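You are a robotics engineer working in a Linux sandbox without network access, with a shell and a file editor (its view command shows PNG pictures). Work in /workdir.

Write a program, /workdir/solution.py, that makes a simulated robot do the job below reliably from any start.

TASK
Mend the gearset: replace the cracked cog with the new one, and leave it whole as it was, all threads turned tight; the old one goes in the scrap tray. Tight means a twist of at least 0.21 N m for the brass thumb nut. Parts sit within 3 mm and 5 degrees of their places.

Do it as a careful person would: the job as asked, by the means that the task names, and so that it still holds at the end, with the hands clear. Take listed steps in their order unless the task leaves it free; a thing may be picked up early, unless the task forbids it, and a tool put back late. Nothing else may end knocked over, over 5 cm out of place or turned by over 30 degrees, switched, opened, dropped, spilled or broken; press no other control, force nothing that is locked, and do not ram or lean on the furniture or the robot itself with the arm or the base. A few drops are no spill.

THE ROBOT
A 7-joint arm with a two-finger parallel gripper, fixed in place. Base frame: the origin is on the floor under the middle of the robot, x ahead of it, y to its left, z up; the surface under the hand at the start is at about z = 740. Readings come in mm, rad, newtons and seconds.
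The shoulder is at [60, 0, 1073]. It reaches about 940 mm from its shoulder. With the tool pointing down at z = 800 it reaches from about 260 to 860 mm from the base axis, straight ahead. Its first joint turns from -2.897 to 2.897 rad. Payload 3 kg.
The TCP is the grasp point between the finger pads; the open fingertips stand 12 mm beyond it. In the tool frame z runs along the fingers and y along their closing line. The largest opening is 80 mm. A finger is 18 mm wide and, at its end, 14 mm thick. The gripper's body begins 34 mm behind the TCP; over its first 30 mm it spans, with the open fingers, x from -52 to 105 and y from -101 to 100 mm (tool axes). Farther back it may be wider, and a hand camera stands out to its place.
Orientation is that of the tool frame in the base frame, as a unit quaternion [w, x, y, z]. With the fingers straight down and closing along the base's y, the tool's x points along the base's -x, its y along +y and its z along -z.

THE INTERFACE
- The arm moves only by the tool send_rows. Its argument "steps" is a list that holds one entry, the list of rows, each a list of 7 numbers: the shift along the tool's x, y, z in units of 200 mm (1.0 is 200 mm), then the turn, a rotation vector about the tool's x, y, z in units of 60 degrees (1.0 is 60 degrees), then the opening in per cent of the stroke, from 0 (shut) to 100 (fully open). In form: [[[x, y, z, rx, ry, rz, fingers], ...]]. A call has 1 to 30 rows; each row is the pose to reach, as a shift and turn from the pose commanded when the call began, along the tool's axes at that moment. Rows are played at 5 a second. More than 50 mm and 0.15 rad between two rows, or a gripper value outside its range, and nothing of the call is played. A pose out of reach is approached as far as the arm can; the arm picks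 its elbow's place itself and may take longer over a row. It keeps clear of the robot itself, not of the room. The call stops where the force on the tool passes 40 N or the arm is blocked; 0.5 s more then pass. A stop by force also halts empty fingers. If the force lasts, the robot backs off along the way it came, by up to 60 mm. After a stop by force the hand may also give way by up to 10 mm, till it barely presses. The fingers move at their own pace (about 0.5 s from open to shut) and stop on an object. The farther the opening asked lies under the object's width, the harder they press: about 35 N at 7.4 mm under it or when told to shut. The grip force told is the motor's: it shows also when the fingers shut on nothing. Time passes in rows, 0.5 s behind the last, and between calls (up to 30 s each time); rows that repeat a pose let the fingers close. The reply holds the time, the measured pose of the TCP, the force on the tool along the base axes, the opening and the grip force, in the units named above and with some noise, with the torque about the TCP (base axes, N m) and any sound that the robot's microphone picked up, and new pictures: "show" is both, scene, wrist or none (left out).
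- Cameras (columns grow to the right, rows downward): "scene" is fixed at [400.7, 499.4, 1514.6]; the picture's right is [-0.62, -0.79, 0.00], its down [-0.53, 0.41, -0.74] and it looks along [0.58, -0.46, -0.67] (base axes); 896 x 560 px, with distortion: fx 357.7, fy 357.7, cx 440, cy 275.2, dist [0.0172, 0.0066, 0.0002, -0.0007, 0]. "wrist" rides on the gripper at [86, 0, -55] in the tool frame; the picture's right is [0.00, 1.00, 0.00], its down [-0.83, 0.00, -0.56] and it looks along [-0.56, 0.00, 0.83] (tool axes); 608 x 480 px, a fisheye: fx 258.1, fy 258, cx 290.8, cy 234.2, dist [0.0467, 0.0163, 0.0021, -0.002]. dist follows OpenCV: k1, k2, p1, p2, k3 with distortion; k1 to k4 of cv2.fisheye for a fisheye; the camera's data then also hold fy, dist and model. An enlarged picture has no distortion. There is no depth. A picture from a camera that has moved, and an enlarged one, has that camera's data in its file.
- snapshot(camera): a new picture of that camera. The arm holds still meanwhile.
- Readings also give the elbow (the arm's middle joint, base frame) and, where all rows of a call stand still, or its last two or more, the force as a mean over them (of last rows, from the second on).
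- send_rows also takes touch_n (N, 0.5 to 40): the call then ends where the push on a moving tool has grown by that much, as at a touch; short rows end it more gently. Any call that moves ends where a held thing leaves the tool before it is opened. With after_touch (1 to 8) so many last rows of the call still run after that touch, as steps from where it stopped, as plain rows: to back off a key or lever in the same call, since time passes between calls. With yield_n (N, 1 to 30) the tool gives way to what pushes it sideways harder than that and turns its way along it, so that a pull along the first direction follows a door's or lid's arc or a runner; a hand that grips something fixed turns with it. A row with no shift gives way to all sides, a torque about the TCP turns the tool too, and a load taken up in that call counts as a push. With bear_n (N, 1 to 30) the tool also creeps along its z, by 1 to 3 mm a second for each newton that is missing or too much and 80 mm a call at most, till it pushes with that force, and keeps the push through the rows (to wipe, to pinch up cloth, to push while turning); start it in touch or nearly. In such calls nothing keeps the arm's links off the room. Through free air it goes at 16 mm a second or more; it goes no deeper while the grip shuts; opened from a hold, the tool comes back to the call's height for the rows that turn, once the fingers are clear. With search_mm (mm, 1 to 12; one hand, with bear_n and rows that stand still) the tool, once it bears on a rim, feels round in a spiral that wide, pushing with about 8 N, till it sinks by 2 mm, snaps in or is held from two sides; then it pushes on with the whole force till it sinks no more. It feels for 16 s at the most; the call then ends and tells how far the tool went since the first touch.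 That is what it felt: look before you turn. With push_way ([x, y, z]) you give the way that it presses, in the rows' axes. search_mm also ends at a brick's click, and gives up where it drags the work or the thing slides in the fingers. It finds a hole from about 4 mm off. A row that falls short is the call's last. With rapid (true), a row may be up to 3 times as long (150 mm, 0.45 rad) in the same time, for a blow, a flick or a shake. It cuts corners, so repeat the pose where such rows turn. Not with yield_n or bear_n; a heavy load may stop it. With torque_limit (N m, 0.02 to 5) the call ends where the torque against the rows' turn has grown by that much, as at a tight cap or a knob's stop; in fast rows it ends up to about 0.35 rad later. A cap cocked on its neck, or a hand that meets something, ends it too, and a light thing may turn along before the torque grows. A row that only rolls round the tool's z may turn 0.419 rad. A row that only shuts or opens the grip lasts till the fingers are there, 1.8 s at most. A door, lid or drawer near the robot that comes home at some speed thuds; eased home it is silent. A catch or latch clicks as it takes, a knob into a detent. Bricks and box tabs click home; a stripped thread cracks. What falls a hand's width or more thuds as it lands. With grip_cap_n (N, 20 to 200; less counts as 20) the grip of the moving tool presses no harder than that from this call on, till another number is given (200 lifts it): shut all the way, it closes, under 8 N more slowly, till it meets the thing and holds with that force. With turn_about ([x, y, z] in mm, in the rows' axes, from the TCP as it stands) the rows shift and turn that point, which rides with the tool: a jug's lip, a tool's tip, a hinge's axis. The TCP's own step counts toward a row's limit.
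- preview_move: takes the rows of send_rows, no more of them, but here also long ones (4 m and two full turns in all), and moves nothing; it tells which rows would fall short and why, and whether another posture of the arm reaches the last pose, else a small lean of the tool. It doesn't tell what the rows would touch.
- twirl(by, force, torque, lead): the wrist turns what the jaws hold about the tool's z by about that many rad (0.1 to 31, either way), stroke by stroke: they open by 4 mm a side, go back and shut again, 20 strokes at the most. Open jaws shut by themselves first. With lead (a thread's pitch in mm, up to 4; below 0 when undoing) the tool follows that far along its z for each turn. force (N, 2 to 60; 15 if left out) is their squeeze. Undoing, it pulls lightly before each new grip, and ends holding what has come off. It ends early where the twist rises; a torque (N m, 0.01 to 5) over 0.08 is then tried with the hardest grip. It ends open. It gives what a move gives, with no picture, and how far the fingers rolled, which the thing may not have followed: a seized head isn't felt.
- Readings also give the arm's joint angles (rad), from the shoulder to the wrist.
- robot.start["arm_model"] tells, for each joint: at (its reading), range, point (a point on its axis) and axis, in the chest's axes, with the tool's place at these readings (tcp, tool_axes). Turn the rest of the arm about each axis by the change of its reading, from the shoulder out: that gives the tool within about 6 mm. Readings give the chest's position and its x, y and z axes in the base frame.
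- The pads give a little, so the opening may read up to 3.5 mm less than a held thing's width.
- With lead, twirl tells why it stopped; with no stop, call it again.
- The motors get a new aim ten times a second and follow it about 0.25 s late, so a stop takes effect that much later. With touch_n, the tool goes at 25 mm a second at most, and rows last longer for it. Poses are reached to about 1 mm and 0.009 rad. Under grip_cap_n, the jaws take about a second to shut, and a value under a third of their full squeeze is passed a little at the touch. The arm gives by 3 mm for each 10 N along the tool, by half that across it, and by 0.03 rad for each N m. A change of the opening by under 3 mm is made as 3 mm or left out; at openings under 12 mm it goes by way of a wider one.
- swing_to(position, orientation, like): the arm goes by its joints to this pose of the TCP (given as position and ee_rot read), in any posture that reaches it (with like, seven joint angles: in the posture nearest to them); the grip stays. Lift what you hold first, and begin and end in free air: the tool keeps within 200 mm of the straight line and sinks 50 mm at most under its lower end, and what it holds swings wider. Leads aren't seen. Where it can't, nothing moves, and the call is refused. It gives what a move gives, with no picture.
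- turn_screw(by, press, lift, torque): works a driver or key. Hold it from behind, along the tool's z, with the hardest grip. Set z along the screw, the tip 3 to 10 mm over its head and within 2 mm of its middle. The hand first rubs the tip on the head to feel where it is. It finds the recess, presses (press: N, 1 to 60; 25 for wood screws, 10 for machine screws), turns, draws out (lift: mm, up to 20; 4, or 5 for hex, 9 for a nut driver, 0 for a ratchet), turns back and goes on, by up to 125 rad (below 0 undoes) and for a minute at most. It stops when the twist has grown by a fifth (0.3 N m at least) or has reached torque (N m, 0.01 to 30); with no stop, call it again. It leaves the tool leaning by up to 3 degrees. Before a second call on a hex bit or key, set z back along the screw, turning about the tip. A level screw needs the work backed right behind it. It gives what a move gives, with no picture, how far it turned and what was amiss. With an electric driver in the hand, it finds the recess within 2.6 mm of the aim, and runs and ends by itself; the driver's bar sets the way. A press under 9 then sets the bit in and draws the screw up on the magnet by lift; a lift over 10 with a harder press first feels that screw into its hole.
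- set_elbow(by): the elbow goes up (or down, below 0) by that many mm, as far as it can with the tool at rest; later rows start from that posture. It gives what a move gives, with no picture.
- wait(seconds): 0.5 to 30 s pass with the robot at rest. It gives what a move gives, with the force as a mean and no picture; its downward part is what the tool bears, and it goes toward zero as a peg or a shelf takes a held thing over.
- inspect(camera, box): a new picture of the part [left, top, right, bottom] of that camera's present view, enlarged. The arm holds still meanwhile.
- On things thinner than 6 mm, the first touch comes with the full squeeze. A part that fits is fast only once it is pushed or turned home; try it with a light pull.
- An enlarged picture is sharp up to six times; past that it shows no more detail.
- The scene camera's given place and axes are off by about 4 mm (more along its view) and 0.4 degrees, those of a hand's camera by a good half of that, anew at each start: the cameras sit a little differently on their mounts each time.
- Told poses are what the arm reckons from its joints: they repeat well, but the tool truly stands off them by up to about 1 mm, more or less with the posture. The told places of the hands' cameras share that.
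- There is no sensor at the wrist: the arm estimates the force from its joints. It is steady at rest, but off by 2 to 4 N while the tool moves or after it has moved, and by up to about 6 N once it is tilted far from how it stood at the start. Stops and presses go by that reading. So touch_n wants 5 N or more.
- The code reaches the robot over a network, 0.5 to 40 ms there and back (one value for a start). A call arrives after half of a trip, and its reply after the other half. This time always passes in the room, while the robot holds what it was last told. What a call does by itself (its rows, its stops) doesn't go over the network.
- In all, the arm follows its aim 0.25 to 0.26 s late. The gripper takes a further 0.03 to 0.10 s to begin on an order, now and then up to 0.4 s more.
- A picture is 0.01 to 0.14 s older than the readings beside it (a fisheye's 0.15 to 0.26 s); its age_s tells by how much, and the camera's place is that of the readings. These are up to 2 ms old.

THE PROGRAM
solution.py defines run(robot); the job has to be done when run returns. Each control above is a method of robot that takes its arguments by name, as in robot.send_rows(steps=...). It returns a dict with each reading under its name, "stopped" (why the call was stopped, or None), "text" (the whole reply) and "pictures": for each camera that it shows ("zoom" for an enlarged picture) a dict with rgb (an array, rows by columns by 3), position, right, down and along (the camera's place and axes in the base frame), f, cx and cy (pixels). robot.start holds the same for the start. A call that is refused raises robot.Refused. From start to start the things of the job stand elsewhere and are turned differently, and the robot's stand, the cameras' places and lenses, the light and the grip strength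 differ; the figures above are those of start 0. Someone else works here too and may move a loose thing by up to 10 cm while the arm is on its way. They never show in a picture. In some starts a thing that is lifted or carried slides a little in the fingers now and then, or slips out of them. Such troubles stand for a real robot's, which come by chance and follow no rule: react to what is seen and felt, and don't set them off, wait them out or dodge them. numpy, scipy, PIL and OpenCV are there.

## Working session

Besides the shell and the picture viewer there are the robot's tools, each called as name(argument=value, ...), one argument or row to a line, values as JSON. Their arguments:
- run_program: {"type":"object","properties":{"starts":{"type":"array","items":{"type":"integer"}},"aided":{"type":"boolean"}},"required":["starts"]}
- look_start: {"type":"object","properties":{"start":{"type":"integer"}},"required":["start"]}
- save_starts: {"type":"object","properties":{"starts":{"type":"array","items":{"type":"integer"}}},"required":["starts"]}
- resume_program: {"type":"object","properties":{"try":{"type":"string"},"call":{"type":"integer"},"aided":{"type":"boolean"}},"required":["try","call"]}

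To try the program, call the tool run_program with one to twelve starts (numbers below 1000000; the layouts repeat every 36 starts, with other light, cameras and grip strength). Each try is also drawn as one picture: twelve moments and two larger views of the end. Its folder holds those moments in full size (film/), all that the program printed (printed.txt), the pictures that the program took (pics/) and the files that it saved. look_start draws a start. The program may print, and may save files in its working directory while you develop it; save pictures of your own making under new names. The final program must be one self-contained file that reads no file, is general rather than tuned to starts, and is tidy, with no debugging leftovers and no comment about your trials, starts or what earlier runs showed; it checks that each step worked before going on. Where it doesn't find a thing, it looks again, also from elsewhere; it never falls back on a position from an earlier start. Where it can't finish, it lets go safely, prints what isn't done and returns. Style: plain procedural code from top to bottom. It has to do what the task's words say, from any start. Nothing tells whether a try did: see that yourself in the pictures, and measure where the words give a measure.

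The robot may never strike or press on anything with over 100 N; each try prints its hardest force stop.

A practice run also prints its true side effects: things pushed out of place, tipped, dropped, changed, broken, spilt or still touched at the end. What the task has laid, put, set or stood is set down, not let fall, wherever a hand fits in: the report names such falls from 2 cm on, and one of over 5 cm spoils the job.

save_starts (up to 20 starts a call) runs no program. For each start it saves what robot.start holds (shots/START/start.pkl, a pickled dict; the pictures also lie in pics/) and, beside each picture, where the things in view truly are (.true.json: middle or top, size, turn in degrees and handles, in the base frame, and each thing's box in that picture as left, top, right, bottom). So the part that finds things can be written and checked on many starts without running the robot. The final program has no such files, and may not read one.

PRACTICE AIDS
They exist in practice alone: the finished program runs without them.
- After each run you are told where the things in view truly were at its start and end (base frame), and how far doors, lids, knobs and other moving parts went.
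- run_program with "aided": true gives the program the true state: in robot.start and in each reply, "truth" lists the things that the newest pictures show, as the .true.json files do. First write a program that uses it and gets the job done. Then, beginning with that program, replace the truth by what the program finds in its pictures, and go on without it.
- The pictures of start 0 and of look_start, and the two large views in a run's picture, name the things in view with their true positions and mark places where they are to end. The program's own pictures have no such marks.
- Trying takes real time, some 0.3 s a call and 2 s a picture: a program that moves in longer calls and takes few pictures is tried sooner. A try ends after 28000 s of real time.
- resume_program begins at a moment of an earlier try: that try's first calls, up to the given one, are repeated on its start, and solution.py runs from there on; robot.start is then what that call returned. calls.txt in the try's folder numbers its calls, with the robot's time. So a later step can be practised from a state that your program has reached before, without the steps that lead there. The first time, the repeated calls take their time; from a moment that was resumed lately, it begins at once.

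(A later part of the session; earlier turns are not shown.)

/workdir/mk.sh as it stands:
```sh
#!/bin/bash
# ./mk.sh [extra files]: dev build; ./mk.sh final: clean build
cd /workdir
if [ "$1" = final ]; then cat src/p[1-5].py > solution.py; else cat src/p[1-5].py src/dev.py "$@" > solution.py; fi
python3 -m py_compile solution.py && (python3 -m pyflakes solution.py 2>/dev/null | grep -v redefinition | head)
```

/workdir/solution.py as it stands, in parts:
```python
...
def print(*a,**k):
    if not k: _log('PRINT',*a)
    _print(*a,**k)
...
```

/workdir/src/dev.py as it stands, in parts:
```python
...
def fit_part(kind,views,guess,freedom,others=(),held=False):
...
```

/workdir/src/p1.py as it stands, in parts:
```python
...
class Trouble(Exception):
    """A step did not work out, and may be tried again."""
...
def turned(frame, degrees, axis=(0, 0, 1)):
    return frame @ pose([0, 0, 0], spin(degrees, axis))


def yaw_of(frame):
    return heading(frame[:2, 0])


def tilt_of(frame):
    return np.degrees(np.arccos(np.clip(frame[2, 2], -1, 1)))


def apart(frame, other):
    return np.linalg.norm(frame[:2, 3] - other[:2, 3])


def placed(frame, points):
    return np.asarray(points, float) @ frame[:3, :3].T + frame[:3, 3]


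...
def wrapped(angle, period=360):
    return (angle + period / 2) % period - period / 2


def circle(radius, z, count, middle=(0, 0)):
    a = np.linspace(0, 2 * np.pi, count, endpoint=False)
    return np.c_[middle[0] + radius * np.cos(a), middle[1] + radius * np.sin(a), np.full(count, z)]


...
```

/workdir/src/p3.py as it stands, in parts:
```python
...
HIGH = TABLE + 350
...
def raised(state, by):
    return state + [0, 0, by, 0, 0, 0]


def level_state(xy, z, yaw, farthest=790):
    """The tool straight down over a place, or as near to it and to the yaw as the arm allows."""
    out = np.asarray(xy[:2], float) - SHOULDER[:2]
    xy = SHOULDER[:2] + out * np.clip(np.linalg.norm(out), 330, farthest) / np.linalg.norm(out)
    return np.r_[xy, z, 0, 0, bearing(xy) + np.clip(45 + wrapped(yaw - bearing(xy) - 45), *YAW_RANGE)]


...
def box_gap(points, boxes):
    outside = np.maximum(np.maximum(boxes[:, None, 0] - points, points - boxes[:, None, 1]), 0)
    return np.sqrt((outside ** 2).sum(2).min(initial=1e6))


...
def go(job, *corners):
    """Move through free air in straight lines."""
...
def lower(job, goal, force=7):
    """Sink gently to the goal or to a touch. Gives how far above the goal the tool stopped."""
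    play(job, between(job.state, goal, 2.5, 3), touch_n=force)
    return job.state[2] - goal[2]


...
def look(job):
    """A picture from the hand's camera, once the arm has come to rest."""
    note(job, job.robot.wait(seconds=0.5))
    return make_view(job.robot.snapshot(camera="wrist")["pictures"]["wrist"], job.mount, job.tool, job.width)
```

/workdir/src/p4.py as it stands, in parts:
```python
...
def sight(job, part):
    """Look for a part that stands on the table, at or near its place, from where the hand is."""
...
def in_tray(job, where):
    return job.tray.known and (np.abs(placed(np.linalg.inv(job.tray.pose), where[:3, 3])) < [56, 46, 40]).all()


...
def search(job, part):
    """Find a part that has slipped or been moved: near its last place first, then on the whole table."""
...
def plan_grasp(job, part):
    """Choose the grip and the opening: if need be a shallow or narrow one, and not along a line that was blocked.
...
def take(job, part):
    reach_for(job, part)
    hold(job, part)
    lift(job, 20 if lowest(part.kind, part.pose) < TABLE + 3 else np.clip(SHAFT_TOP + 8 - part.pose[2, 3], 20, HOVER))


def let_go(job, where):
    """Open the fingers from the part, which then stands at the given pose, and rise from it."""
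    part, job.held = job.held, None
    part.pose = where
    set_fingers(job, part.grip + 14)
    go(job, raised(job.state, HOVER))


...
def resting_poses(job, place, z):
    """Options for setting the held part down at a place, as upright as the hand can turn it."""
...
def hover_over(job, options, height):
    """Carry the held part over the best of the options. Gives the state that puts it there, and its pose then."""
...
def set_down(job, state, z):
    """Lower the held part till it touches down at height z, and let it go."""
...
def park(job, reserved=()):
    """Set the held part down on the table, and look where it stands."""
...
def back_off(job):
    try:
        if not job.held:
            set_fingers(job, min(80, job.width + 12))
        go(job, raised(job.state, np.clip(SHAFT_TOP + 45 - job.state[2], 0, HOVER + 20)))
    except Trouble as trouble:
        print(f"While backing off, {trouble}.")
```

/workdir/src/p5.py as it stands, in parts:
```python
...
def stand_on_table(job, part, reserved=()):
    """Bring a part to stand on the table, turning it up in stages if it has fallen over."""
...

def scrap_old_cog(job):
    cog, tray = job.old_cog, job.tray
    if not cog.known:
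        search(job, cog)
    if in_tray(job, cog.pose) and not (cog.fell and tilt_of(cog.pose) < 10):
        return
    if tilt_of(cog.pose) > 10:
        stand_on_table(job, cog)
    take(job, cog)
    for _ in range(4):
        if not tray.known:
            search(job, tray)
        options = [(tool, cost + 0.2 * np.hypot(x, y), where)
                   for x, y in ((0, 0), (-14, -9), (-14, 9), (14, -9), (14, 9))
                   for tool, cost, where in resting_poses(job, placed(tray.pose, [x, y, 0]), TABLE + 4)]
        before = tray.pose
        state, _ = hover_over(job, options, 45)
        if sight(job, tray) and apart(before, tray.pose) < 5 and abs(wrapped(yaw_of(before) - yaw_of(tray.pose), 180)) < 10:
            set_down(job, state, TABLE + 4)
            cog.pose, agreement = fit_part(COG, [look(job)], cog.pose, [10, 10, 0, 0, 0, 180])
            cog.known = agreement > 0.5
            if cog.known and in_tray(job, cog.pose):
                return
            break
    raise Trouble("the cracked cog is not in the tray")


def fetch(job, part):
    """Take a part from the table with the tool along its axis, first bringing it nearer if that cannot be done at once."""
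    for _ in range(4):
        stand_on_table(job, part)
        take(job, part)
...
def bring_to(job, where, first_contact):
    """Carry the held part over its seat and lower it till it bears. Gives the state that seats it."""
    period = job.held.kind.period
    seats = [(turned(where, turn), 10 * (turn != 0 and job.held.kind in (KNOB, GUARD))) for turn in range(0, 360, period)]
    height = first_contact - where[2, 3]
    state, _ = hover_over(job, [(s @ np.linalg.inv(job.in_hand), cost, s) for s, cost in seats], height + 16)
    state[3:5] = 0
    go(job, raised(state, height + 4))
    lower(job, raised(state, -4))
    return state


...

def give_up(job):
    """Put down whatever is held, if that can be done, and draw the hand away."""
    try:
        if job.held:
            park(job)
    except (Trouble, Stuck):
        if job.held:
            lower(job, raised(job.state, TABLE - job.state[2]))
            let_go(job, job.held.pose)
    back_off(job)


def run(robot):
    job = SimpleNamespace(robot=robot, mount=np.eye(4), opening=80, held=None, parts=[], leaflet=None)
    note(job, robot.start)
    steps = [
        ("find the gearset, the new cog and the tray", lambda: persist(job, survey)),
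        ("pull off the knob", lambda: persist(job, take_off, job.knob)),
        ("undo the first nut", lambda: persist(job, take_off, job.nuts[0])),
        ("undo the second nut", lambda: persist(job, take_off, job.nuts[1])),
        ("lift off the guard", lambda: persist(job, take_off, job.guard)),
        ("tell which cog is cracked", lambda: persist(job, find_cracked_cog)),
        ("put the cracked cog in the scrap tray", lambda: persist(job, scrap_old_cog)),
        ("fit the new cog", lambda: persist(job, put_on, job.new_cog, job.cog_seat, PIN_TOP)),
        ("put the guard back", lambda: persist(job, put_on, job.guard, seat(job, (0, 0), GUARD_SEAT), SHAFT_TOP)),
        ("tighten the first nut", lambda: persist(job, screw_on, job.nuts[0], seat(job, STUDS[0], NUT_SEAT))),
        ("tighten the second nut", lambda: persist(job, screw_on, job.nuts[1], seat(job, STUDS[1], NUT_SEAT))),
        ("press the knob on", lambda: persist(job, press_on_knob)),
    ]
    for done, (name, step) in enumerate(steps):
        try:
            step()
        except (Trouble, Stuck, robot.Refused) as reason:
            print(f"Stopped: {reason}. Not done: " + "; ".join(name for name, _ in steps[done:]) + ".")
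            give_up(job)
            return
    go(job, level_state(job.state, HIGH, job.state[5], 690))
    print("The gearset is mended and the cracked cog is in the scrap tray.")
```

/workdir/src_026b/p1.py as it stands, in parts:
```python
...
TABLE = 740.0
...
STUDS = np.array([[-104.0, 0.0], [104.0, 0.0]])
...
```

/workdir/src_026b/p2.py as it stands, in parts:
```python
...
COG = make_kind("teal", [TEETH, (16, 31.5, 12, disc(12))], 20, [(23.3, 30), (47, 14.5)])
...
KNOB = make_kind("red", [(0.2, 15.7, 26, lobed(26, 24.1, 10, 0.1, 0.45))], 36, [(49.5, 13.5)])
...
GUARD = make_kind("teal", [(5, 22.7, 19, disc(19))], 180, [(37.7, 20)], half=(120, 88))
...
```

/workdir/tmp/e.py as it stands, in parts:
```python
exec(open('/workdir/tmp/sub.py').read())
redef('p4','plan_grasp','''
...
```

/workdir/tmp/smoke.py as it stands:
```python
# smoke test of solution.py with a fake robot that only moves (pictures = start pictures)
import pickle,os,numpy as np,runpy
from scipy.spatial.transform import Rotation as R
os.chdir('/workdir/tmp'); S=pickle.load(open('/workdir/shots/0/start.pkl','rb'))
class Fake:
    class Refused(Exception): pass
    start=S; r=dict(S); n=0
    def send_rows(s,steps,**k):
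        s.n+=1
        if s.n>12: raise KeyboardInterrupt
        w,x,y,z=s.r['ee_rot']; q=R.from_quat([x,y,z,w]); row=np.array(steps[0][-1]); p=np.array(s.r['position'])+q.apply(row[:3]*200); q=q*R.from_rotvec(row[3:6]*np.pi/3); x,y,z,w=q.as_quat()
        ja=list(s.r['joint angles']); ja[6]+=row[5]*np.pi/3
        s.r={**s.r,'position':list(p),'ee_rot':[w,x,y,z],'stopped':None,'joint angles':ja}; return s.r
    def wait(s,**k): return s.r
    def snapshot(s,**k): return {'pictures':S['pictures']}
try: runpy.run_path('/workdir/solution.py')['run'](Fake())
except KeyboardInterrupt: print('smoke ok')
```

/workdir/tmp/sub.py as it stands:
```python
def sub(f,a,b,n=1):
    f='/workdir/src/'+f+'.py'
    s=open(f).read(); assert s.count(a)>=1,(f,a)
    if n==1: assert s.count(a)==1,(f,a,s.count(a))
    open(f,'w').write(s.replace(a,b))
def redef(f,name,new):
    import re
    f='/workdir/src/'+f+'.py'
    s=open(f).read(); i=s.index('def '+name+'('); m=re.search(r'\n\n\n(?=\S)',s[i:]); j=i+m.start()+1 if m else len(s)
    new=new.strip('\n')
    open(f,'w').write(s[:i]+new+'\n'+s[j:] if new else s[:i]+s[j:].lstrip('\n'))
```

```bash
cd /workdir && n=$(grep -n "^#251 " runs/027_start23/log.txt | head -1 | cut -d: -f1); sed -n "$n,$((n+60))p" runs/027_start23/log.txt | grep -v snapshot | sed 's/F \[[^]]*\] Mz[-0-9.]*//; s/  */ /g; s/dev\[[^]]*\] arm[-0-9/]*//' | cut -c1-130 | awk 'NR<5 || NR>24' | head -32; ls runs/027_start23/pics | grep -E "^(24|25)"
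```

```text
#251 t913 views_round>travel 16 [685. -83.9 819.4 0. 0.2 172.3] w80.0  
 fit COG x3 [655. -78.7 739.6] tilt1/165 yaw56.0 a=0.91 2.2s err[ 0.7 0.4 -0.4] dyaw10.0 tilt0
 fit COG x3 [655.3 -78.7 758.2] tilt179/170 yaw-64.6 a=0.87 1.5s err[ 0.9 0.4 -13.8] dyaw9.4 tilt0
 fit COG x3 [655.1 -73.1 739.7] tilt32/-86 yaw56.4 a=0.82 1.5s err[ 1.7 -2.6 -2.7] dyaw-9.6 tilt0
 fit COG x3 [663.4 -86.5 758. ] tilt122/135 yaw39.8 a=0.80 1.4s err[-0.2 2. -6.5] dyaw-6.2 tilt0
 fit COG x3 [662.2 -79.4 759.6] tilt149/177 yaw112.5 a=0.82 1.4s err[ 0.1 0. -10.2] dyaw6.5 tilt0
 fit COG x3 [663.2 -71.8 757.1] tilt120/-137 yaw-142.4 a=0.80 1.4s err[-0.9 -2.2 -7. ] dyaw-8.4 tilt0
 fit COG x3 [665.4 -79.8 746.6] tilt79/174 yaw87.2 a=0.86 1.5s err[-4.3 0.9 -6.4] dyaw1.2 tilt0
 fit COG x3 [655.3 -78.6 758.1] tilt178/176 yaw-64.4 a=0.87 1.5s err[ 0.9 0.4 -13.9] dyaw9.6 tilt0
 fit COG x3 [654.9 -78.7 739.6] tilt1/158 yaw55.8 a=0.92 1.5s err[ 0.7 0.3 -0.4] dyaw9.8 tilt0
#254 t945 reach_for>travel 4 [655.1 -78.8 819.2 0. 0.2 165.9] w38.7  
 fit COG x1 [654.8 -79.1 740. ] tilt0/0 yaw56.0 a=0.92 0.5s err[ 0.8 -0.1 0. ] dyaw10.0 tilt0
#257 t948 take>reach_for 2 [654.7 -78.9 800.1 0.4 -0.5 165.9] w38.7  
#258 t951 reach_for>lower 13 {'touch_n': 7} [654.8 -79. 770.6 -0.3 0.3 166. ] w38.7  
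#259 t952 hold>set_fingers 1 [654.8 -78.9 770.7 -0.3 0.2 166. ] w22.7 g45  
#260 t953 take>lift 4 [654.4 -79.3 790. -0.3 0.2 166. ] w28.8  
PRINT Again: the cracked cog left the fingers.
#261 t954 back_off>set_fingers 1 [654.4 -79.3 790. -0.3 0.2 166. ] w40.6  
#262 t955 back_off 3 [654.7 -79.3 860.4 -0.3 0.2 166. ] w40.6  
#263 t960 views_round>travel 21 [654.9 -79.2 909.9 0.3 -0. 52.5] w79.7  
#266 t966 views_round>travel 21 [654.6 -79.7 910. -0.3 0. -67.6] w79.7  
 fit COG x2 [654.4 -81.9 739.7] tilt0/0 yaw56.0 a=0.78 0.6s err[ 1.4 0.1 -0.3] dyaw-7.0 tilt0
#269 t969 views_round>travel 6 [643.1 -54.1 819.6 0.2 -0.1 -67.8] w79.7  
#272 t975 views_round>travel 21 [ 636.3 -105.5 819.8 -0.1 -0.1 52.2] w79.7  
#275 t980 views_round>travel 21 [683.7 -86. 819.1 0. 0.1 172.1] w79.7  
 fit COG x3 [654.1 -81.3 739.5] tilt1/-160 yaw53.0 a=0.92 1.4s err[ 0.9 0.6 -0.5] dyaw-10.0 tilt0
 fit COG x3 [654.6 -81.2 757.9] tilt178/-175 yaw-47.7 a=0.87 1.4s err[ 1. 0.7 -14. ] dyaw9.3 tilt0
 fit COG x3 [654.5 -75.8 739.7] tilt31/-88 yaw54.6 a=0.83 1.3s err[ 1.7 -2. -2.5] dyaw-8.4 tilt0
 fit COG x3 [650.1 -78.4 739.8] tilt27/-41 yaw45.7 a=0.84 1.3s err[ 2.7 -1.2 -2. ] dyaw2.7 tilt0
 fit COG x3 [649.3 -80.6 739.4] tilt27/-7 yaw55.4 a=0.84 1.4s err[ 3.6 0.5 -2.4] dyaw-7.6 tilt0
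 fit COG x3 [650.3 -84.7 740. ] tilt31/47 yaw64.5 a=0.84 1.3s err[ 2.9 3.3 -2.3] dyaw1.5 tilt0
 fit COG x3 [654. -86.7 739.5] tilt27/86 yaw43.6 a=0.84 1.3s err[ 1.6 2.7 -2.3] dyaw0.6 tilt0
241_wrist.json
241_wrist.png
244_wrist.json
244_wrist.png
247_wrist.json
247_wrist.png
250_wrist.json
250_wrist.png
253_wrist.json
253_wrist.png
```

```bash
cd /workdir; ./mk.sh final; awk 'length>120{print FILENAME":"FNR": "length": "$0}' src/p[1-5].py; python3 - <<'EOF'
import re,ast
s=open('/workdir/solution.py').read(); t=ast.parse(s)
names=[n.name for n in t.body if isinstance(n,(ast.FunctionDef,ast.ClassDef))]+[x.id for n in t.body if isinstance(n,ast.Assign) for tt in n.targets for x in ast.walk(tt) if isinstance(x,ast.Name)]
print([n for n in names if len(re.findall(r'\b'+n+r'\b',s))<2]); print(len(s.split('\n')))
EOF
```

```text
src/p3.py:103: 134:             points.append(placed(part.pose, np.vstack([circle(88, 5, 60), circle(16, 5, 12, STUDS[0]), circle(16, 5, 12, STUDS[1])])))
src/p3.py:128: 122:         room += [box_gap(placed(np.linalg.inv(in_hand), points), box) - spare for points, spare in ((low, 0), (tall, 12))]
src/p5.py:188: 124:         if sight(job, tray) and apart(before, tray.pose) < 5 and abs(wrapped(yaw_of(before) - yaw_of(tray.pose), 180)) < 10:
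src/p5.py:199: 123:     """Take a part from the table with the tool along its axis, first bringing it nearer if that cannot be done at once."""
src/p5.py:212: 122:     seats = [(turned(where, turn), 10 * (turn != 0 and job.held.kind in (KNOB, GUARD))) for turn in range(0, 360, period)]
['run']
1533
```

```bash
cd /workdir && cat > tmp/ed.py <<'EOF'
exec(open('/workdir/tmp/sub.py').read())
sub('p3','''            points.append(placed(part.pose, np.vstack([circle(88, 5, 60), circle(16, 5, 12, STUDS[0]), circle(16, 5, 12, STUDS[1])])))
''','''            points += [placed(part.pose, rim) for rim in [circle(88, 5, 60)] + [circle(16, 5, 12, ear) for ear in STUDS]]
''')
sub('p3','''            points += [placed(part.pose, rim) for rim in [circle(88, 5, 60)] + [circle(16, 5, 12, ear) for ear in STUDS]]
''','''            ears = [circle(16, 5, 12, hole) for hole in STUDS]
            points.append(placed(part.pose, np.vstack([circle(88, 5, 60)] + ears)))
''')
sub('p3','''        room += [box_gap(placed(np.linalg.inv(in_hand), points), box) - spare for points, spare in ((low, 0), (tall, 12))]
''','''        into = np.linalg.inv(in_hand)
        room += [box_gap(placed(into, low), box), box_gap(placed(into, tall), box) - 12]
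''')
redef('p5','scrap_old_cog','''
def scrap_old_cog(job):
    """Set the cracked cog down in the tray. One that fell in by itself is taken up and set down anew."""
    cog, tray = job.old_cog, job.tray
    if not cog.known:
        search(job, cog)
    fell, cog.fell = cog.fell, False
    if in_tray(job, cog.pose) and not (fell and plan_grasp(job, cog)):
        return
    if tilt_of(cog.pose) > 10:
        stand_on_table(job, cog)
    take(job, cog)
    for _ in range(4):
        if not tray.known:
            search(job, tray)
        options = [(tool, cost + 0.2 * np.hypot(x, y), where)
                   for x, y in ((0, 0), (-14, -9), (-14, 9), (14, -9), (14, 9))
                   for tool, cost, where in resting_poses(job, placed(tray.pose, [x, y, 0]), TABLE + 4)]
        before = tray.pose
        state, _ = hover_over(job, options, 45)
        if not sight(job, tray):
            continue
        if apart(before, tray.pose) < 5 and abs(wrapped(yaw_of(before) - yaw_of(tray.pose), 180)) < 10:
            set_down(job, state, TABLE + 4)
            cog.pose, agreement = fit_part(COG, [look(job)], cog.pose, [10, 10, 0, 0, 0, 180])
            cog.known = agreement > 0.5
            if cog.known and in_tray(job, cog.pose):
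                return
            break
    raise Trouble("the cracked cog is not in the tray")
''')
sub('p5','''    """Take a part from the table with the tool along its axis, first bringing it nearer if that cannot be done at once."""''',
'''    """Take a part from the table with the tool along its axis, if need be after moving it to a better place."""''')
sub('p5','''    period = job.held.kind.period
    seats = [(turned(where, turn), 10 * (turn != 0 and job.held.kind in (KNOB, GUARD))) for turn in range(0, 360, period)]
''','''    kind = job.held.kind
    seats = [(turned(where, turn), 10 * (turn != 0 and kind in (KNOB, GUARD))) for turn in range(0, 360, kind.period)]
''')
redef('p5','give_up','''
def give_up(job):
    """Put down whatever is held, on a free place or else right below, and draw the hand away."""
    with suppress(Trouble, Stuck):
        if job.held:
            park(job)
    with suppress(Trouble):
        if job.held:
            lower(job, raised(job.state, TABLE - job.state[2]))
            let_go(job, job.held.pose)
    back_off(job)
''')
sub('p5','''    go(job, level_state(job.state, HIGH, job.state[5], 690))
    print("The gearset''','''    with suppress(Trouble):
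        go(job, level_state(job.state, HIGH, job.state[5], 690))
    print("The gearset''')
EOF
python3 tmp/ed.py; ./mk.sh final; awk 'length>120{print FILENAME":"FNR": "length": "$0}' src/p[1-5].py; ./mk.sh tmp/x4.py; python3 tmp/smoke.py
```

```text
smoke ok
```

run_program(
  starts=[61,70,73,80,81,88,90,98,99,103],
  aided=true,
)

```text
start 61: the program ran to its end; ended at 1783 s after 525 calls; force stops 0; side effects: none; picture: runs/030_start61/film.png
truly, at the start (base frame, mm): ring gear middle [685.0, 145.0, 762.0], turned -90.0 degrees; sun gear middle [685.0, 145.0, 792.0], turned -90.0 degrees; cog middle [545.0, 235.0, 756.0], turned -150.0 degrees; cog middle [707.0, 107.0, 770.0], turned -60.0 degrees; cog middle [707.0, 183.0, 770.0], turned 60.0 degrees; clear guard middle [685.0, 145.0, 801.0], turned -90.0 degrees; brass thumb nut middle [685.0, 249.0, 803.0], turned -90.0 degrees; brass thumb nut middle [685.0, 41.0, 803.0], turned -90.0 degrees; red hand knob middle [685.0, 145.0, 823.0], turned -90.0 degrees; cracked cog middle [641.0, 145.0, 770.0], turned -180.0 degrees; scrap tray top [799.0, -202.0, 744.0], turned -94.0 degrees
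truly, at the end (base frame, mm): ring gear middle [686.0, 145.0, 762.0], turned -90.0 degrees; sun gear middle [685.0, 145.0, 792.0], turned -90.0 degrees; cog middle [641.0, 145.0, 770.0], turned -140.0 degrees; cog middle [707.0, 107.0, 770.0], turned -58.0 degrees; cog middle [707.0, 183.0, 770.0], turned 60.0 degrees; clear guard middle [685.0, 145.0, 801.0], turned -90.0 degrees; brass thumb nut middle [685.0, 249.0, 803.0], turned -25.0 degrees; brass thumb nut middle [685.0, 41.0, 803.0], turned -176.0 degrees; red hand knob middle [685.0, 145.0, 823.0], turned -90.0 degrees; cracked cog middle [800.0, -202.0, 760.0], turned 173.0 degrees; scrap tray top [799.0, -202.0, 744.0], turned -94.0 degrees; leaflet middle [915.0, 139.0, 873.0], turned -82.0 degrees
The gearset is mended and the cracked cog is in the scrap tray.
drops 7
calls 525 sim 1782.8

start 70: the program ran to its end; ended at 1194 s after 384 calls; force stops 0; side effects: planet nut on the floor; picture: runs/030_start70/film.png
truly, at the start (base frame, mm): ring gear middle [453.0, 658.0, 762.0], turned -45.0 degrees; sun gear middle [453.0, 658.0, 792.0], turned -45.0 degrees; cog middle [349.0, 450.0, 756.0], turned 84.0 degrees; cog middle [495.0, 646.0, 770.0], turned -15.0 degrees; cog middle [441.0, 700.0, 770.0], turned 105.0 degrees; clear guard middle [453.0, 658.0, 801.0], turned -45.0 degrees; brass thumb nut middle [379.0, 731.0, 803.0], turned -45.0 degrees; brass thumb nut middle [526.0, 584.0, 803.0], turned -45.0 degrees; red hand knob middle [453.0, 658.0, 823.0], turned -45.0 degrees; cracked cog middle [421.0, 626.0, 770.0], turned -135.0 degrees; scrap tray top [722.0, 410.0, 744.0], turned -84.0 degrees
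truly, at the end (base frame, mm): ring gear middle [452.0, 657.0, 762.0], turned -45.0 degrees; sun gear middle [453.0, 658.0, 792.0], turned -45.0 degrees; cog middle [422.0, 627.0, 770.0], turned 87.0 degrees; cog middle [495.0, 646.0, 770.0], turned -15.0 degrees; cog middle [441.0, 700.0, 770.0], turned 105.0 degrees; clear guard middle [452.0, 659.0, 801.0], turned -45.0 degrees; brass thumb nut middle [379.0, 731.0, 803.0], turned 138.0 degrees; red hand knob middle [556.0, 443.0, 748.0], turned -18.0 degrees; cracked cog middle [725.0, 412.0, 760.0], turned 142.0 degrees; scrap tray top [725.0, 410.0, 744.0], turned -80.0 degrees; scrap tray middle [725.0, 410.0, 755.0], turned -80.0 degrees
Stopped: the nut cannot be found. Not done: tighten the second nut; press the knob on.
drops 5
calls 384 sim 1194.0

start 73: the program ran to its end; ended at 845 s after 226 calls; force stops 0; side effects: none; picture: runs/030_start73/film.png
truly, at the start (base frame, mm): ring gear middle [685.0, 145.0, 762.0], turned -90.0 degrees; sun gear middle [685.0, 145.0, 792.0], turned -90.0 degrees; cog middle [776.0, 357.0, 756.0], turned 156.0 degrees; cog middle [707.0, 107.0, 770.0], turned -60.0 degrees; cog middle [707.0, 183.0, 770.0], turned 60.0 degrees; clear guard middle [685.0, 145.0, 801.0], turned -90.0 degrees; brass thumb nut middle [685.0, 249.0, 803.0], turned -90.0 degrees; brass thumb nut middle [685.0, 41.0, 803.0], turned -90.0 degrees; red hand knob middle [685.0, 145.0, 823.0], turned -90.0 degrees; cracked cog middle [641.0, 145.0, 770.0], turned -180.0 degrees; scrap tray top [703.0, -59.0, 744.0], turned -96.0 degrees
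truly, at the end (base frame, mm): ring gear middle [685.0, 146.0, 762.0], turned -91.0 degrees; sun gear middle [685.0, 145.0, 792.0], turned -88.0 degrees; cog middle [776.0, 357.0, 756.0], turned 156.0 degrees; cog middle [707.0, 107.0, 770.0], turned -60.0 degrees; cog middle [707.0, 183.0, 770.0], turned 60.0 degrees; clear guard middle [429.0, 144.0, 751.0], turned -98.0 degrees; brass thumb nut middle [564.0, 353.0, 748.0], turned -40.0 degrees; brass thumb nut middle [556.0, -56.0, 748.0], turned -21.0 degrees; red hand knob middle [660.0, 368.0, 748.0], turned -65.0 degrees; cracked cog middle [641.0, 145.0, 770.0], turned 176.0 degrees; scrap tray top [703.0, -59.0, 744.0], turned -96.0 degrees; scrap tray middle [703.0, -59.0, 755.0], turned -96.0 degrees; leaflet middle [930.0, 124.0, 873.0], turned -89.0 degrees
Stopped: the hand cannot get at the cracked cog. Not done: put the cracked cog in the scrap tray; fit the new cog; put the guard back; tighten the first nut; tighten the second nut; press the knob on.
drops 6
calls 226 sim 845.0

start 80: the program ran to its end; ended at 1252 s after 403 calls; force stops 0; side effects: planet nut on the floor; picture: runs/030_start80/film.png
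truly, at the start (base frame, mm): ring gear middle [608.0, 332.0, 762.0], turned 135.0 degrees; sun gear middle [608.0, 332.0, 792.0], turned 135.0 degrees; cog middle [831.0, 193.0, 756.0], turned -45.0 degrees; cog middle [566.0, 344.0, 770.0], turned 165.0 degrees; cog middle [619.0, 290.0, 770.0], turned -75.0 degrees; clear guard middle [608.0, 332.0, 801.0], turned 135.0 degrees; brass thumb nut middle [682.0, 259.0, 803.0], turned 135.0 degrees; brass thumb nut middle [535.0, 406.0, 803.0], turned 135.0 degrees; red hand knob middle [608.0, 332.0, 823.0], turned 135.0 degrees; cracked cog middle [639.0, 363.0, 770.0], turned 45.0 degrees; scrap tray top [287.0, 429.0, 744.0], turned 98.0 degrees; leaflet middle [455.0, 134.0, 873.0], turned 137.0 degrees
truly, at the end (base frame, mm): ring gear middle [608.0, 333.0, 762.0], turned 135.0 degrees; sun gear middle [608.0, 332.0, 792.0], turned 134.0 degrees; cog middle [639.0, 364.0, 770.0], turned -152.0 degrees; cog middle [566.0, 344.0, 770.0], turned 165.0 degrees; cog middle [619.0, 290.0, 770.0], turned -75.0 degrees; clear guard middle [608.0, 332.0, 801.0], turned 135.0 degrees; brass thumb nut middle [263.0, 598.0, 748.0], turned -124.0 degrees; red hand knob middle [745.0, 38.0, 748.0], turned 101.0 degrees; cracked cog middle [285.0, 428.0, 760.0], turned 122.0 degrees; scrap tray top [287.0, 429.0, 744.0], turned 98.0 degrees; leaflet middle [455.0, 134.0, 873.0], turned 137.0 degrees
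Stopped: the nut cannot be found. Not done: tighten the first nut; tighten the second nut; press the knob on.
drops 5
calls 403 sim 1251.5

start 81: the program ran to its end; ended at 1758 s after 587 calls; force stops 0; side effects: none; picture: runs/030_start81/film.png
truly, at the start (base frame, mm): ring gear middle [346.0, 693.0, 762.0], turned -45.0 degrees; sun gear middle [346.0, 693.0, 792.0], turned -45.0 degrees; cog middle [21.0, 662.0, 756.0], turned 160.0 degrees; cog middle [389.0, 682.0, 770.0], turned -15.0 degrees; cog middle [335.0, 735.0, 770.0], turned 105.0 degrees; clear guard middle [346.0, 693.0, 801.0], turned -45.0 degrees; brass thumb nut middle [273.0, 767.0, 803.0], turned -45.0 degrees; brass thumb nut middle [420.0, 619.0, 803.0], turned -45.0 degrees; red hand knob middle [346.0, 693.0, 823.0], turned -45.0 degrees; cracked cog middle [315.0, 662.0, 770.0], turned -135.0 degrees; scrap tray top [672.0, 566.0, 744.0], turned -43.0 degrees
truly, at the end (base frame, mm): ring gear middle [347.0, 693.0, 762.0], turned -45.0 degrees; sun gear middle [347.0, 693.0, 792.0], turned -45.0 degrees; cog middle [316.0, 662.0, 770.0], turned -75.0 degrees; cog middle [389.0, 682.0, 770.0], turned -15.0 degrees; cog middle [335.0, 735.0, 770.0], turned 105.0 degrees; clear guard middle [347.0, 694.0, 801.0], turned -45.0 degrees; brass thumb nut middle [273.0, 767.0, 803.0], turned -14.0 degrees; brass thumb nut middle [420.0, 619.0, 803.0], turned 112.0 degrees; red hand knob middle [347.0, 693.0, 823.0], turned -45.0 degrees; cracked cog middle [657.0, 566.0, 760.0], turned 56.0 degrees; scrap tray top [672.0, 566.0, 744.0], turned -43.0 degrees; leaflet middle [499.0, 834.0, 873.0], turned -47.0 degrees
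The gearset is mended and the cracked cog is in the scrap tray.
drops 9
calls 587 sim 1758.4

start 88: the program ran to its end; ended at 993 s after 285 calls; force stops 0; side effects: none; picture: runs/030_start88/film.png
truly, at the start (base frame, mm): ring gear middle [295.0, 665.0, 762.0], turned -180.0 degrees; sun gear middle [295.0, 665.0, 792.0], turned -180.0 degrees; cog middle [561.0, 549.0, 756.0], turned 18.0 degrees; cog middle [257.0, 643.0, 770.0], turned -150.0 degrees; cog middle [333.0, 643.0, 770.0], turned -30.0 degrees; clear guard middle [295.0, 665.0, 801.0], turned -180.0 degrees; brass thumb nut middle [399.0, 665.0, 803.0], turned -180.0 degrees; brass thumb nut middle [191.0, 665.0, 803.0], turned -180.0 degrees; red hand knob middle [295.0, 665.0, 823.0], turned -180.0 degrees; cracked cog middle [295.0, 709.0, 770.0], turned 90.0 degrees; scrap tray top [65.0, 637.0, 744.0], turned -148.0 degrees; leaflet middle [286.0, 436.0, 873.0], turned -179.0 degrees
truly, at the end (base frame, mm): ring gear middle [295.0, 665.0, 762.0], turned -180.0 degrees; sun gear middle [295.0, 665.0, 792.0], turned 179.0 degrees; cog middle [295.0, 709.0, 770.0], turned -167.0 degrees; cog middle [257.0, 643.0, 770.0], turned -150.0 degrees; cog middle [333.0, 643.0, 770.0], turned -30.0 degrees; clear guard middle [296.0, 665.0, 801.0], turned -180.0 degrees; brass thumb nut middle [399.0, 665.0, 803.0], turned -174.0 degrees; brass thumb nut middle [24.0, 649.0, 752.0], turned -91.0 degrees; red hand knob middle [-46.0, 677.0, 748.0], turned -142.0 degrees; cracked cog middle [67.0, 636.0, 760.0], turned 138.0 degrees; scrap tray top [64.0, 638.0, 744.0], turned -148.0 degrees; scrap tray middle [64.0, 638.0, 755.0], turned -148.0 degrees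; leaflet middle [286.0, 436.0, 873.0], turned -179.0 degrees
Stopped: the hand cannot get at the nut. Not done: tighten the second nut; press the knob on.
drops 4
calls 285 sim 993.1

start 90: the program ran to its end; ended at 1300 s after 377 calls; force stops 0; side effects: none; picture: runs/030_start90/film.png
truly, at the start (base frame, mm): ring gear middle [685.0, 245.0, 762.0], turned -90.0 degrees; sun gear middle [685.0, 245.0, 792.0], turned -90.0 degrees; cog middle [725.0, 462.0, 756.0], turned 74.0 degrees; cog middle [707.0, 207.0, 770.0], turned -60.0 degrees; cog middle [707.0, 283.0, 770.0], turned 60.0 degrees; clear guard middle [685.0, 245.0, 801.0], turned -90.0 degrees; brass thumb nut middle [685.0, 349.0, 803.0], turned -90.0 degrees; brass thumb nut middle [685.0, 141.0, 803.0], turned -90.0 degrees; red hand knob middle [685.0, 245.0, 823.0], turned -90.0 degrees; cracked cog middle [641.0, 245.0, 770.0], turned 180.0 degrees; scrap tray top [817.0, -44.0, 744.0], turned -97.0 degrees
truly, at the end (base frame, mm): ring gear middle [685.0, 244.0, 762.0], turned -90.0 degrees; sun gear middle [685.0, 245.0, 792.0], turned -91.0 degrees; cog middle [641.0, 245.0, 770.0], turned 82.0 degrees; cog middle [707.0, 207.0, 770.0], turned -60.0 degrees; cog middle [707.0, 283.0, 770.0], turned 60.0 degrees; clear guard middle [685.0, 245.0, 801.0], turned -90.0 degrees; brass thumb nut middle [685.0, 349.0, 803.0], turned -23.0 degrees; brass thumb nut middle [685.0, 141.0, 803.0], turned -23.0 degrees; red hand knob middle [685.0, 245.0, 823.0], turned -89.0 degrees; cracked cog middle [819.0, -44.0, 760.0], turned 99.0 degrees; scrap tray top [817.0, -44.0, 744.0], turned -97.0 degrees; leaflet middle [915.0, 297.0, 873.0], turned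 -95.0 degrees
The gearset is mended and the cracked cog is in the scrap tray.
drops 6
calls 377 sim 1300.0

start 98: the program ran to its end; ended at 317 s after 94 calls; force stops 0; side effects: planet nut on the floor; picture: runs/030_start98/film.png
truly, at the start (base frame, mm): ring gear middle [382.0, 658.0, 762.0], turned -45.0 degrees; sun gear middle [382.0, 658.0, 792.0], turned -45.0 degrees; cog middle [145.0, 823.0, 756.0], turned -105.0 degrees; cog middle [424.0, 646.0, 770.0], turned -15.0 degrees; cog middle [370.0, 700.0, 770.0], turned 105.0 degrees; clear guard middle [382.0, 658.0, 801.0], turned -45.0 degrees; brass thumb nut middle [308.0, 731.0, 803.0], turned -45.0 degrees; brass thumb nut middle [455.0, 584.0, 803.0], turned -45.0 degrees; red hand knob middle [382.0, 658.0, 823.0], turned -45.0 degrees; cracked cog middle [351.0, 627.0, 770.0], turned -135.0 degrees; scrap tray top [653.0, 431.0, 744.0], turned -29.0 degrees
truly, at the end (base frame, mm): ring gear middle [382.0, 658.0, 762.0], turned -45.0 degrees; sun gear middle [382.0, 658.0, 792.0], turned -45.0 degrees; cog middle [145.0, 823.0, 756.0], turned -105.0 degrees; cog middle [424.0, 646.0, 770.0], turned -15.0 degrees; cog middle [370.0, 700.0, 770.0], turned 105.0 degrees; clear guard middle [382.0, 658.0, 801.0], turned -45.0 degrees; brass thumb nut middle [455.0, 584.0, 803.0], turned -45.0 degrees; red hand knob middle [472.0, 432.0, 748.0], turned -13.0 degrees; cracked cog middle [351.0, 627.0, 770.0], turned -135.0 degrees; scrap tray top [653.0, 431.0, 744.0], turned -29.0 degrees; scrap tray middle [653.0, 431.0, 755.0], turned -29.0 degrees
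Stopped: the nut cannot be found. Not done: undo the first nut; undo the second nut; lift off the guard; tell which cog is cracked; put the cracked cog in the scrap tray; fit the new cog; put the guard back; tighten the first nut; tighten the second nut; press the knob on.
drops 1
calls 94 sim 317.2

start 99: the program ran to its end; ended at 1644 s after 530 calls; force stops 0; side effects: none; picture: runs/030_start99/film.png
truly, at the start (base frame, mm): ring gear middle [346.0, 693.0, 762.0], turned -45.0 degrees; sun gear middle [346.0, 693.0, 792.0], turned -45.0 degrees; cog middle [166.0, 803.0, 756.0], turned -5.0 degrees; cog middle [389.0, 682.0, 770.0], turned -15.0 degrees; cog middle [335.0, 736.0, 770.0], turned 105.0 degrees; clear guard middle [346.0, 693.0, 801.0], turned -45.0 degrees; brass thumb nut middle [273.0, 767.0, 803.0], turned -45.0 degrees; brass thumb nut middle [420.0, 620.0, 803.0], turned -45.0 degrees; red hand knob middle [346.0, 693.0, 823.0], turned -45.0 degrees; cracked cog middle [315.0, 662.0, 770.0], turned -135.0 degrees; scrap tray top [565.0, 502.0, 744.0], turned -50.0 degrees
truly, at the end (base frame, mm): ring gear middle [347.0, 693.0, 762.0], turned -45.0 degrees; sun gear middle [346.0, 693.0, 792.0], turned -47.0 degrees; cog middle [316.0, 662.0, 770.0], turned 88.0 degrees; cog middle [389.0, 682.0, 770.0], turned -15.0 degrees; cog middle [335.0, 736.0, 770.0], turned 106.0 degrees; clear guard middle [347.0, 694.0, 801.0], turned -45.0 degrees; brass thumb nut middle [273.0, 767.0, 803.0], turned -97.0 degrees; brass thumb nut middle [420.0, 620.0, 803.0], turned -130.0 degrees; red hand knob middle [346.0, 693.0, 823.0], turned -46.0 degrees; cracked cog middle [566.0, 502.0, 760.0], turned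 178.0 degrees; scrap tray top [565.0, 502.0, 744.0], turned -50.0 degrees; leaflet middle [446.0, 910.0, 873.0], turned -48.0 degrees; scrap tray middle [565.0, 502.0, 755.0], turned -50.0 degrees
The gearset is mended and the cracked cog is in the scrap tray.
drops 7
calls 530 sim 1643.6

start 103: the program ran to its end; ended at 1451 s after 410 calls; force stops 0; side effects: none; picture: runs/030_start103/film.png
truly, at the start (base frame, mm): ring gear middle [452.0, 658.0, 762.0], turned -45.0 degrees; sun gear middle [452.0, 658.0, 792.0], turned -45.0 degrees; cog middle [269.0, 712.0, 756.0], turned 68.0 degrees; cog middle [495.0, 646.0, 770.0], turned -15.0 degrees; cog middle [441.0, 700.0, 770.0], turned 105.0 degrees; clear guard middle [452.0, 658.0, 801.0], turned -45.0 degrees; brass thumb nut middle [379.0, 731.0, 803.0], turned -45.0 degrees; brass thumb nut middle [526.0, 584.0, 803.0], turned -45.0 degrees; red hand knob middle [452.0, 658.0, 823.0], turned -45.0 degrees; cracked cog middle [421.0, 627.0, 770.0], turned -135.0 degrees; scrap tray top [605.0, 478.0, 744.0], turned -31.0 degrees; scrap tray middle [605.0, 478.0, 755.0], turned -31.0 degrees
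truly, at the end (base frame, mm): ring gear middle [452.0, 658.0, 762.0], turned -45.0 degrees; sun gear middle [453.0, 658.0, 792.0], turned -45.0 degrees; cog middle [421.0, 627.0, 770.0], turned 64.0 degrees; cog middle [495.0, 646.0, 770.0], turned -15.0 degrees; cog middle [441.0, 700.0, 770.0], turned 105.0 degrees; clear guard middle [453.0, 657.0, 801.0], turned -45.0 degrees; brass thumb nut middle [379.0, 731.0, 803.0], turned -75.0 degrees; brass thumb nut middle [526.0, 584.0, 803.0], turned 77.0 degrees; red hand knob middle [453.0, 658.0, 823.0], turned -43.0 degrees; cracked cog middle [604.0, 478.0, 760.0], turned -167.0 degrees; scrap tray top [605.0, 478.0, 744.0], turned -31.0 degrees; scrap tray middle [605.0, 478.0, 755.0], turned -31.0 degrees; leaflet middle [628.0, 832.0, 873.0], turned -46.0 degrees
The gearset is mended and the cracked cog is in the scrap tray.
drops 5
calls 410 sim 1451.5
```

```bash
cd /workdir; for s in 70 80 98; do n=$(grep -n "PRINT Again" runs/030_start$s/log.txt | tail -1 | cut -d: -f1); echo == $s; sed -n "$((n-5)),$((n+3))p" runs/030_start$s/log.txt | grep -v snapshot | sed 's/F \[[^]]*\] Mz[-0-9.]*//; s/  */ /g; s/dev\[[^]]*\] arm[-0-9/]*//' | cut -c1-200; done
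```

```text
== 70
#341 t1127 take>reach_for 2 [468.3 437.4 784.5 -0.3 0.2 221.7] w44.0 q[-0.0,0.9,0.9]  
#342 t1130 reach_for>lower 13 {'touch_n': 7} [469. 438. 754.5 0.3 -0. 221.8] w44.0 q[-0.0,1.0,0.8]  
#343 t1131 hold>set_fingers 1 [469.1 438. 754.4 0.3 -0. 221.8] w28.7 g35 q[-0.0,1.0,0.8]  
#344 t1132 take>lift 4 [468.8 437.8 774.2 0.3 -0. 221.9] w28.7 g35 q[-0.0,0.9,0.9]  
#345 t1134 hover_over>travel 9 [518. 564. 835.7 0. -0.2 198.8] w33.8 q[0.3,1.1,0.8]  
PRINT Again: the nut left the fingers.
#346 t1135 back_off>set_fingers 1 [517.9 564. 835.7 0. -0.2 199.3] w45.7 q[0.3,1.1,0.8]  heard: thud, thud
#347 t1136 back_off 3 [518.4 564.2 876.4 0.1 -0.3 199.3] w45.7 q[0.3,1.0,0.9]  
#348 t1140 views_round>travel 16 [516.9 563.6 909.3 0.4 0.2 110.7] w79.7 q[0.4,0.9,0.7]  
== 80
#360 t1186 take>reach_for 2 [574.4 266.2 837.7 -19.5 -2.9 98.5] w44.0 q[0.6,0.5,-0.0]  
#361 t1189 reach_for>lower 12 {'touch_n': 7} [574.9 266.6 808.2 -20. -2.8 98.5] w44.0 q[0.6,0.6,-0.0]  
#362 t1190 hold>set_fingers 1 [574.9 266.6 808.1 -20. -2.7 98.5] w28.4 g40 q[0.6,0.6,-0.0]  
#363 t1192 take>lift 9 [574.7 266.6 857.6 -20. -2.7 98.5] w28.4 g40 q[0.6,0.5,-0.0]  
#364 t1195 hover_over>travel 11 [449.7 460.1 857.6 -16.3 10.5 56.1] w33.5 q[0.8,0.6,0.1]  
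PRINT Again: the nut left the fingers.
#365 t1196 back_off>set_fingers 1 [449.4 460. 857.3 -16.4 10.6 56.3] w45.4 q[0.8,0.6,0.1]  heard: thud
#366 t1197 back_off 2 [449.2 459.7 876.2 -16.3 10.5 56.3] w45.4 q[0.8,0.6,0.0]  heard: thud
#367 t1200 views_round>travel 12 [450.4 460.5 910.2 -0. 0.2 109.5] w79.9 q[0.7,0.4,0.2]  
== 98
#51 t216 twirl>open_round_nut 17 [307.8 732. 816.7 0.2 -0. 161.4] w44.9 q[1.0,1.1,0.4]  
#52 t250 unscrew>twirl twirl {'force': 30, 'lead': -1.25, 'by': -31} [308. 730.8 824.1 -0.1 0.4 271.5] w28.7 g24 q[0.9,1.2,0.7]  it has come off its thread and is still held fingers rolled: -8.203
#53 t252 hold>set_fingers 1 [308. 730.8 823.9 -0.1 0.4 271.5] w28.6 g40 q[0.9,1.2,0.7]  
#54 t254 stand_on_table>unscrew 7 {'touch_n': 12} [308. 730.7 844.4 -0.1 0.4 271.5] w28.6 g40 q[0.9,1.1,0.7]  
#55 t255 hover_over>travel 5 [215.2 714.4 844.1 0.1 0.1 249.6] w33.5 q[0.9,1.0,0.6]  
PRINT Again: the nut left the fingers.
#56 t256 back_off>set_fingers 1 [214.9 714.5 844.1 0.1 0.1 249.6] w45.6 q[0.9,1.0,0.6]  heard: thud
#57 t257 back_off 2 [214.1 714.8 876.5 0.1 0.1 249.8] w45.6 q[0.9,0.9,0.7]  heard: thud
#58 t262 views_round>travel 20 [215.9 714.4 909.8 -0.3 -0. 137.9] w80.1 q[1.1,0.8,0.4]  
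```

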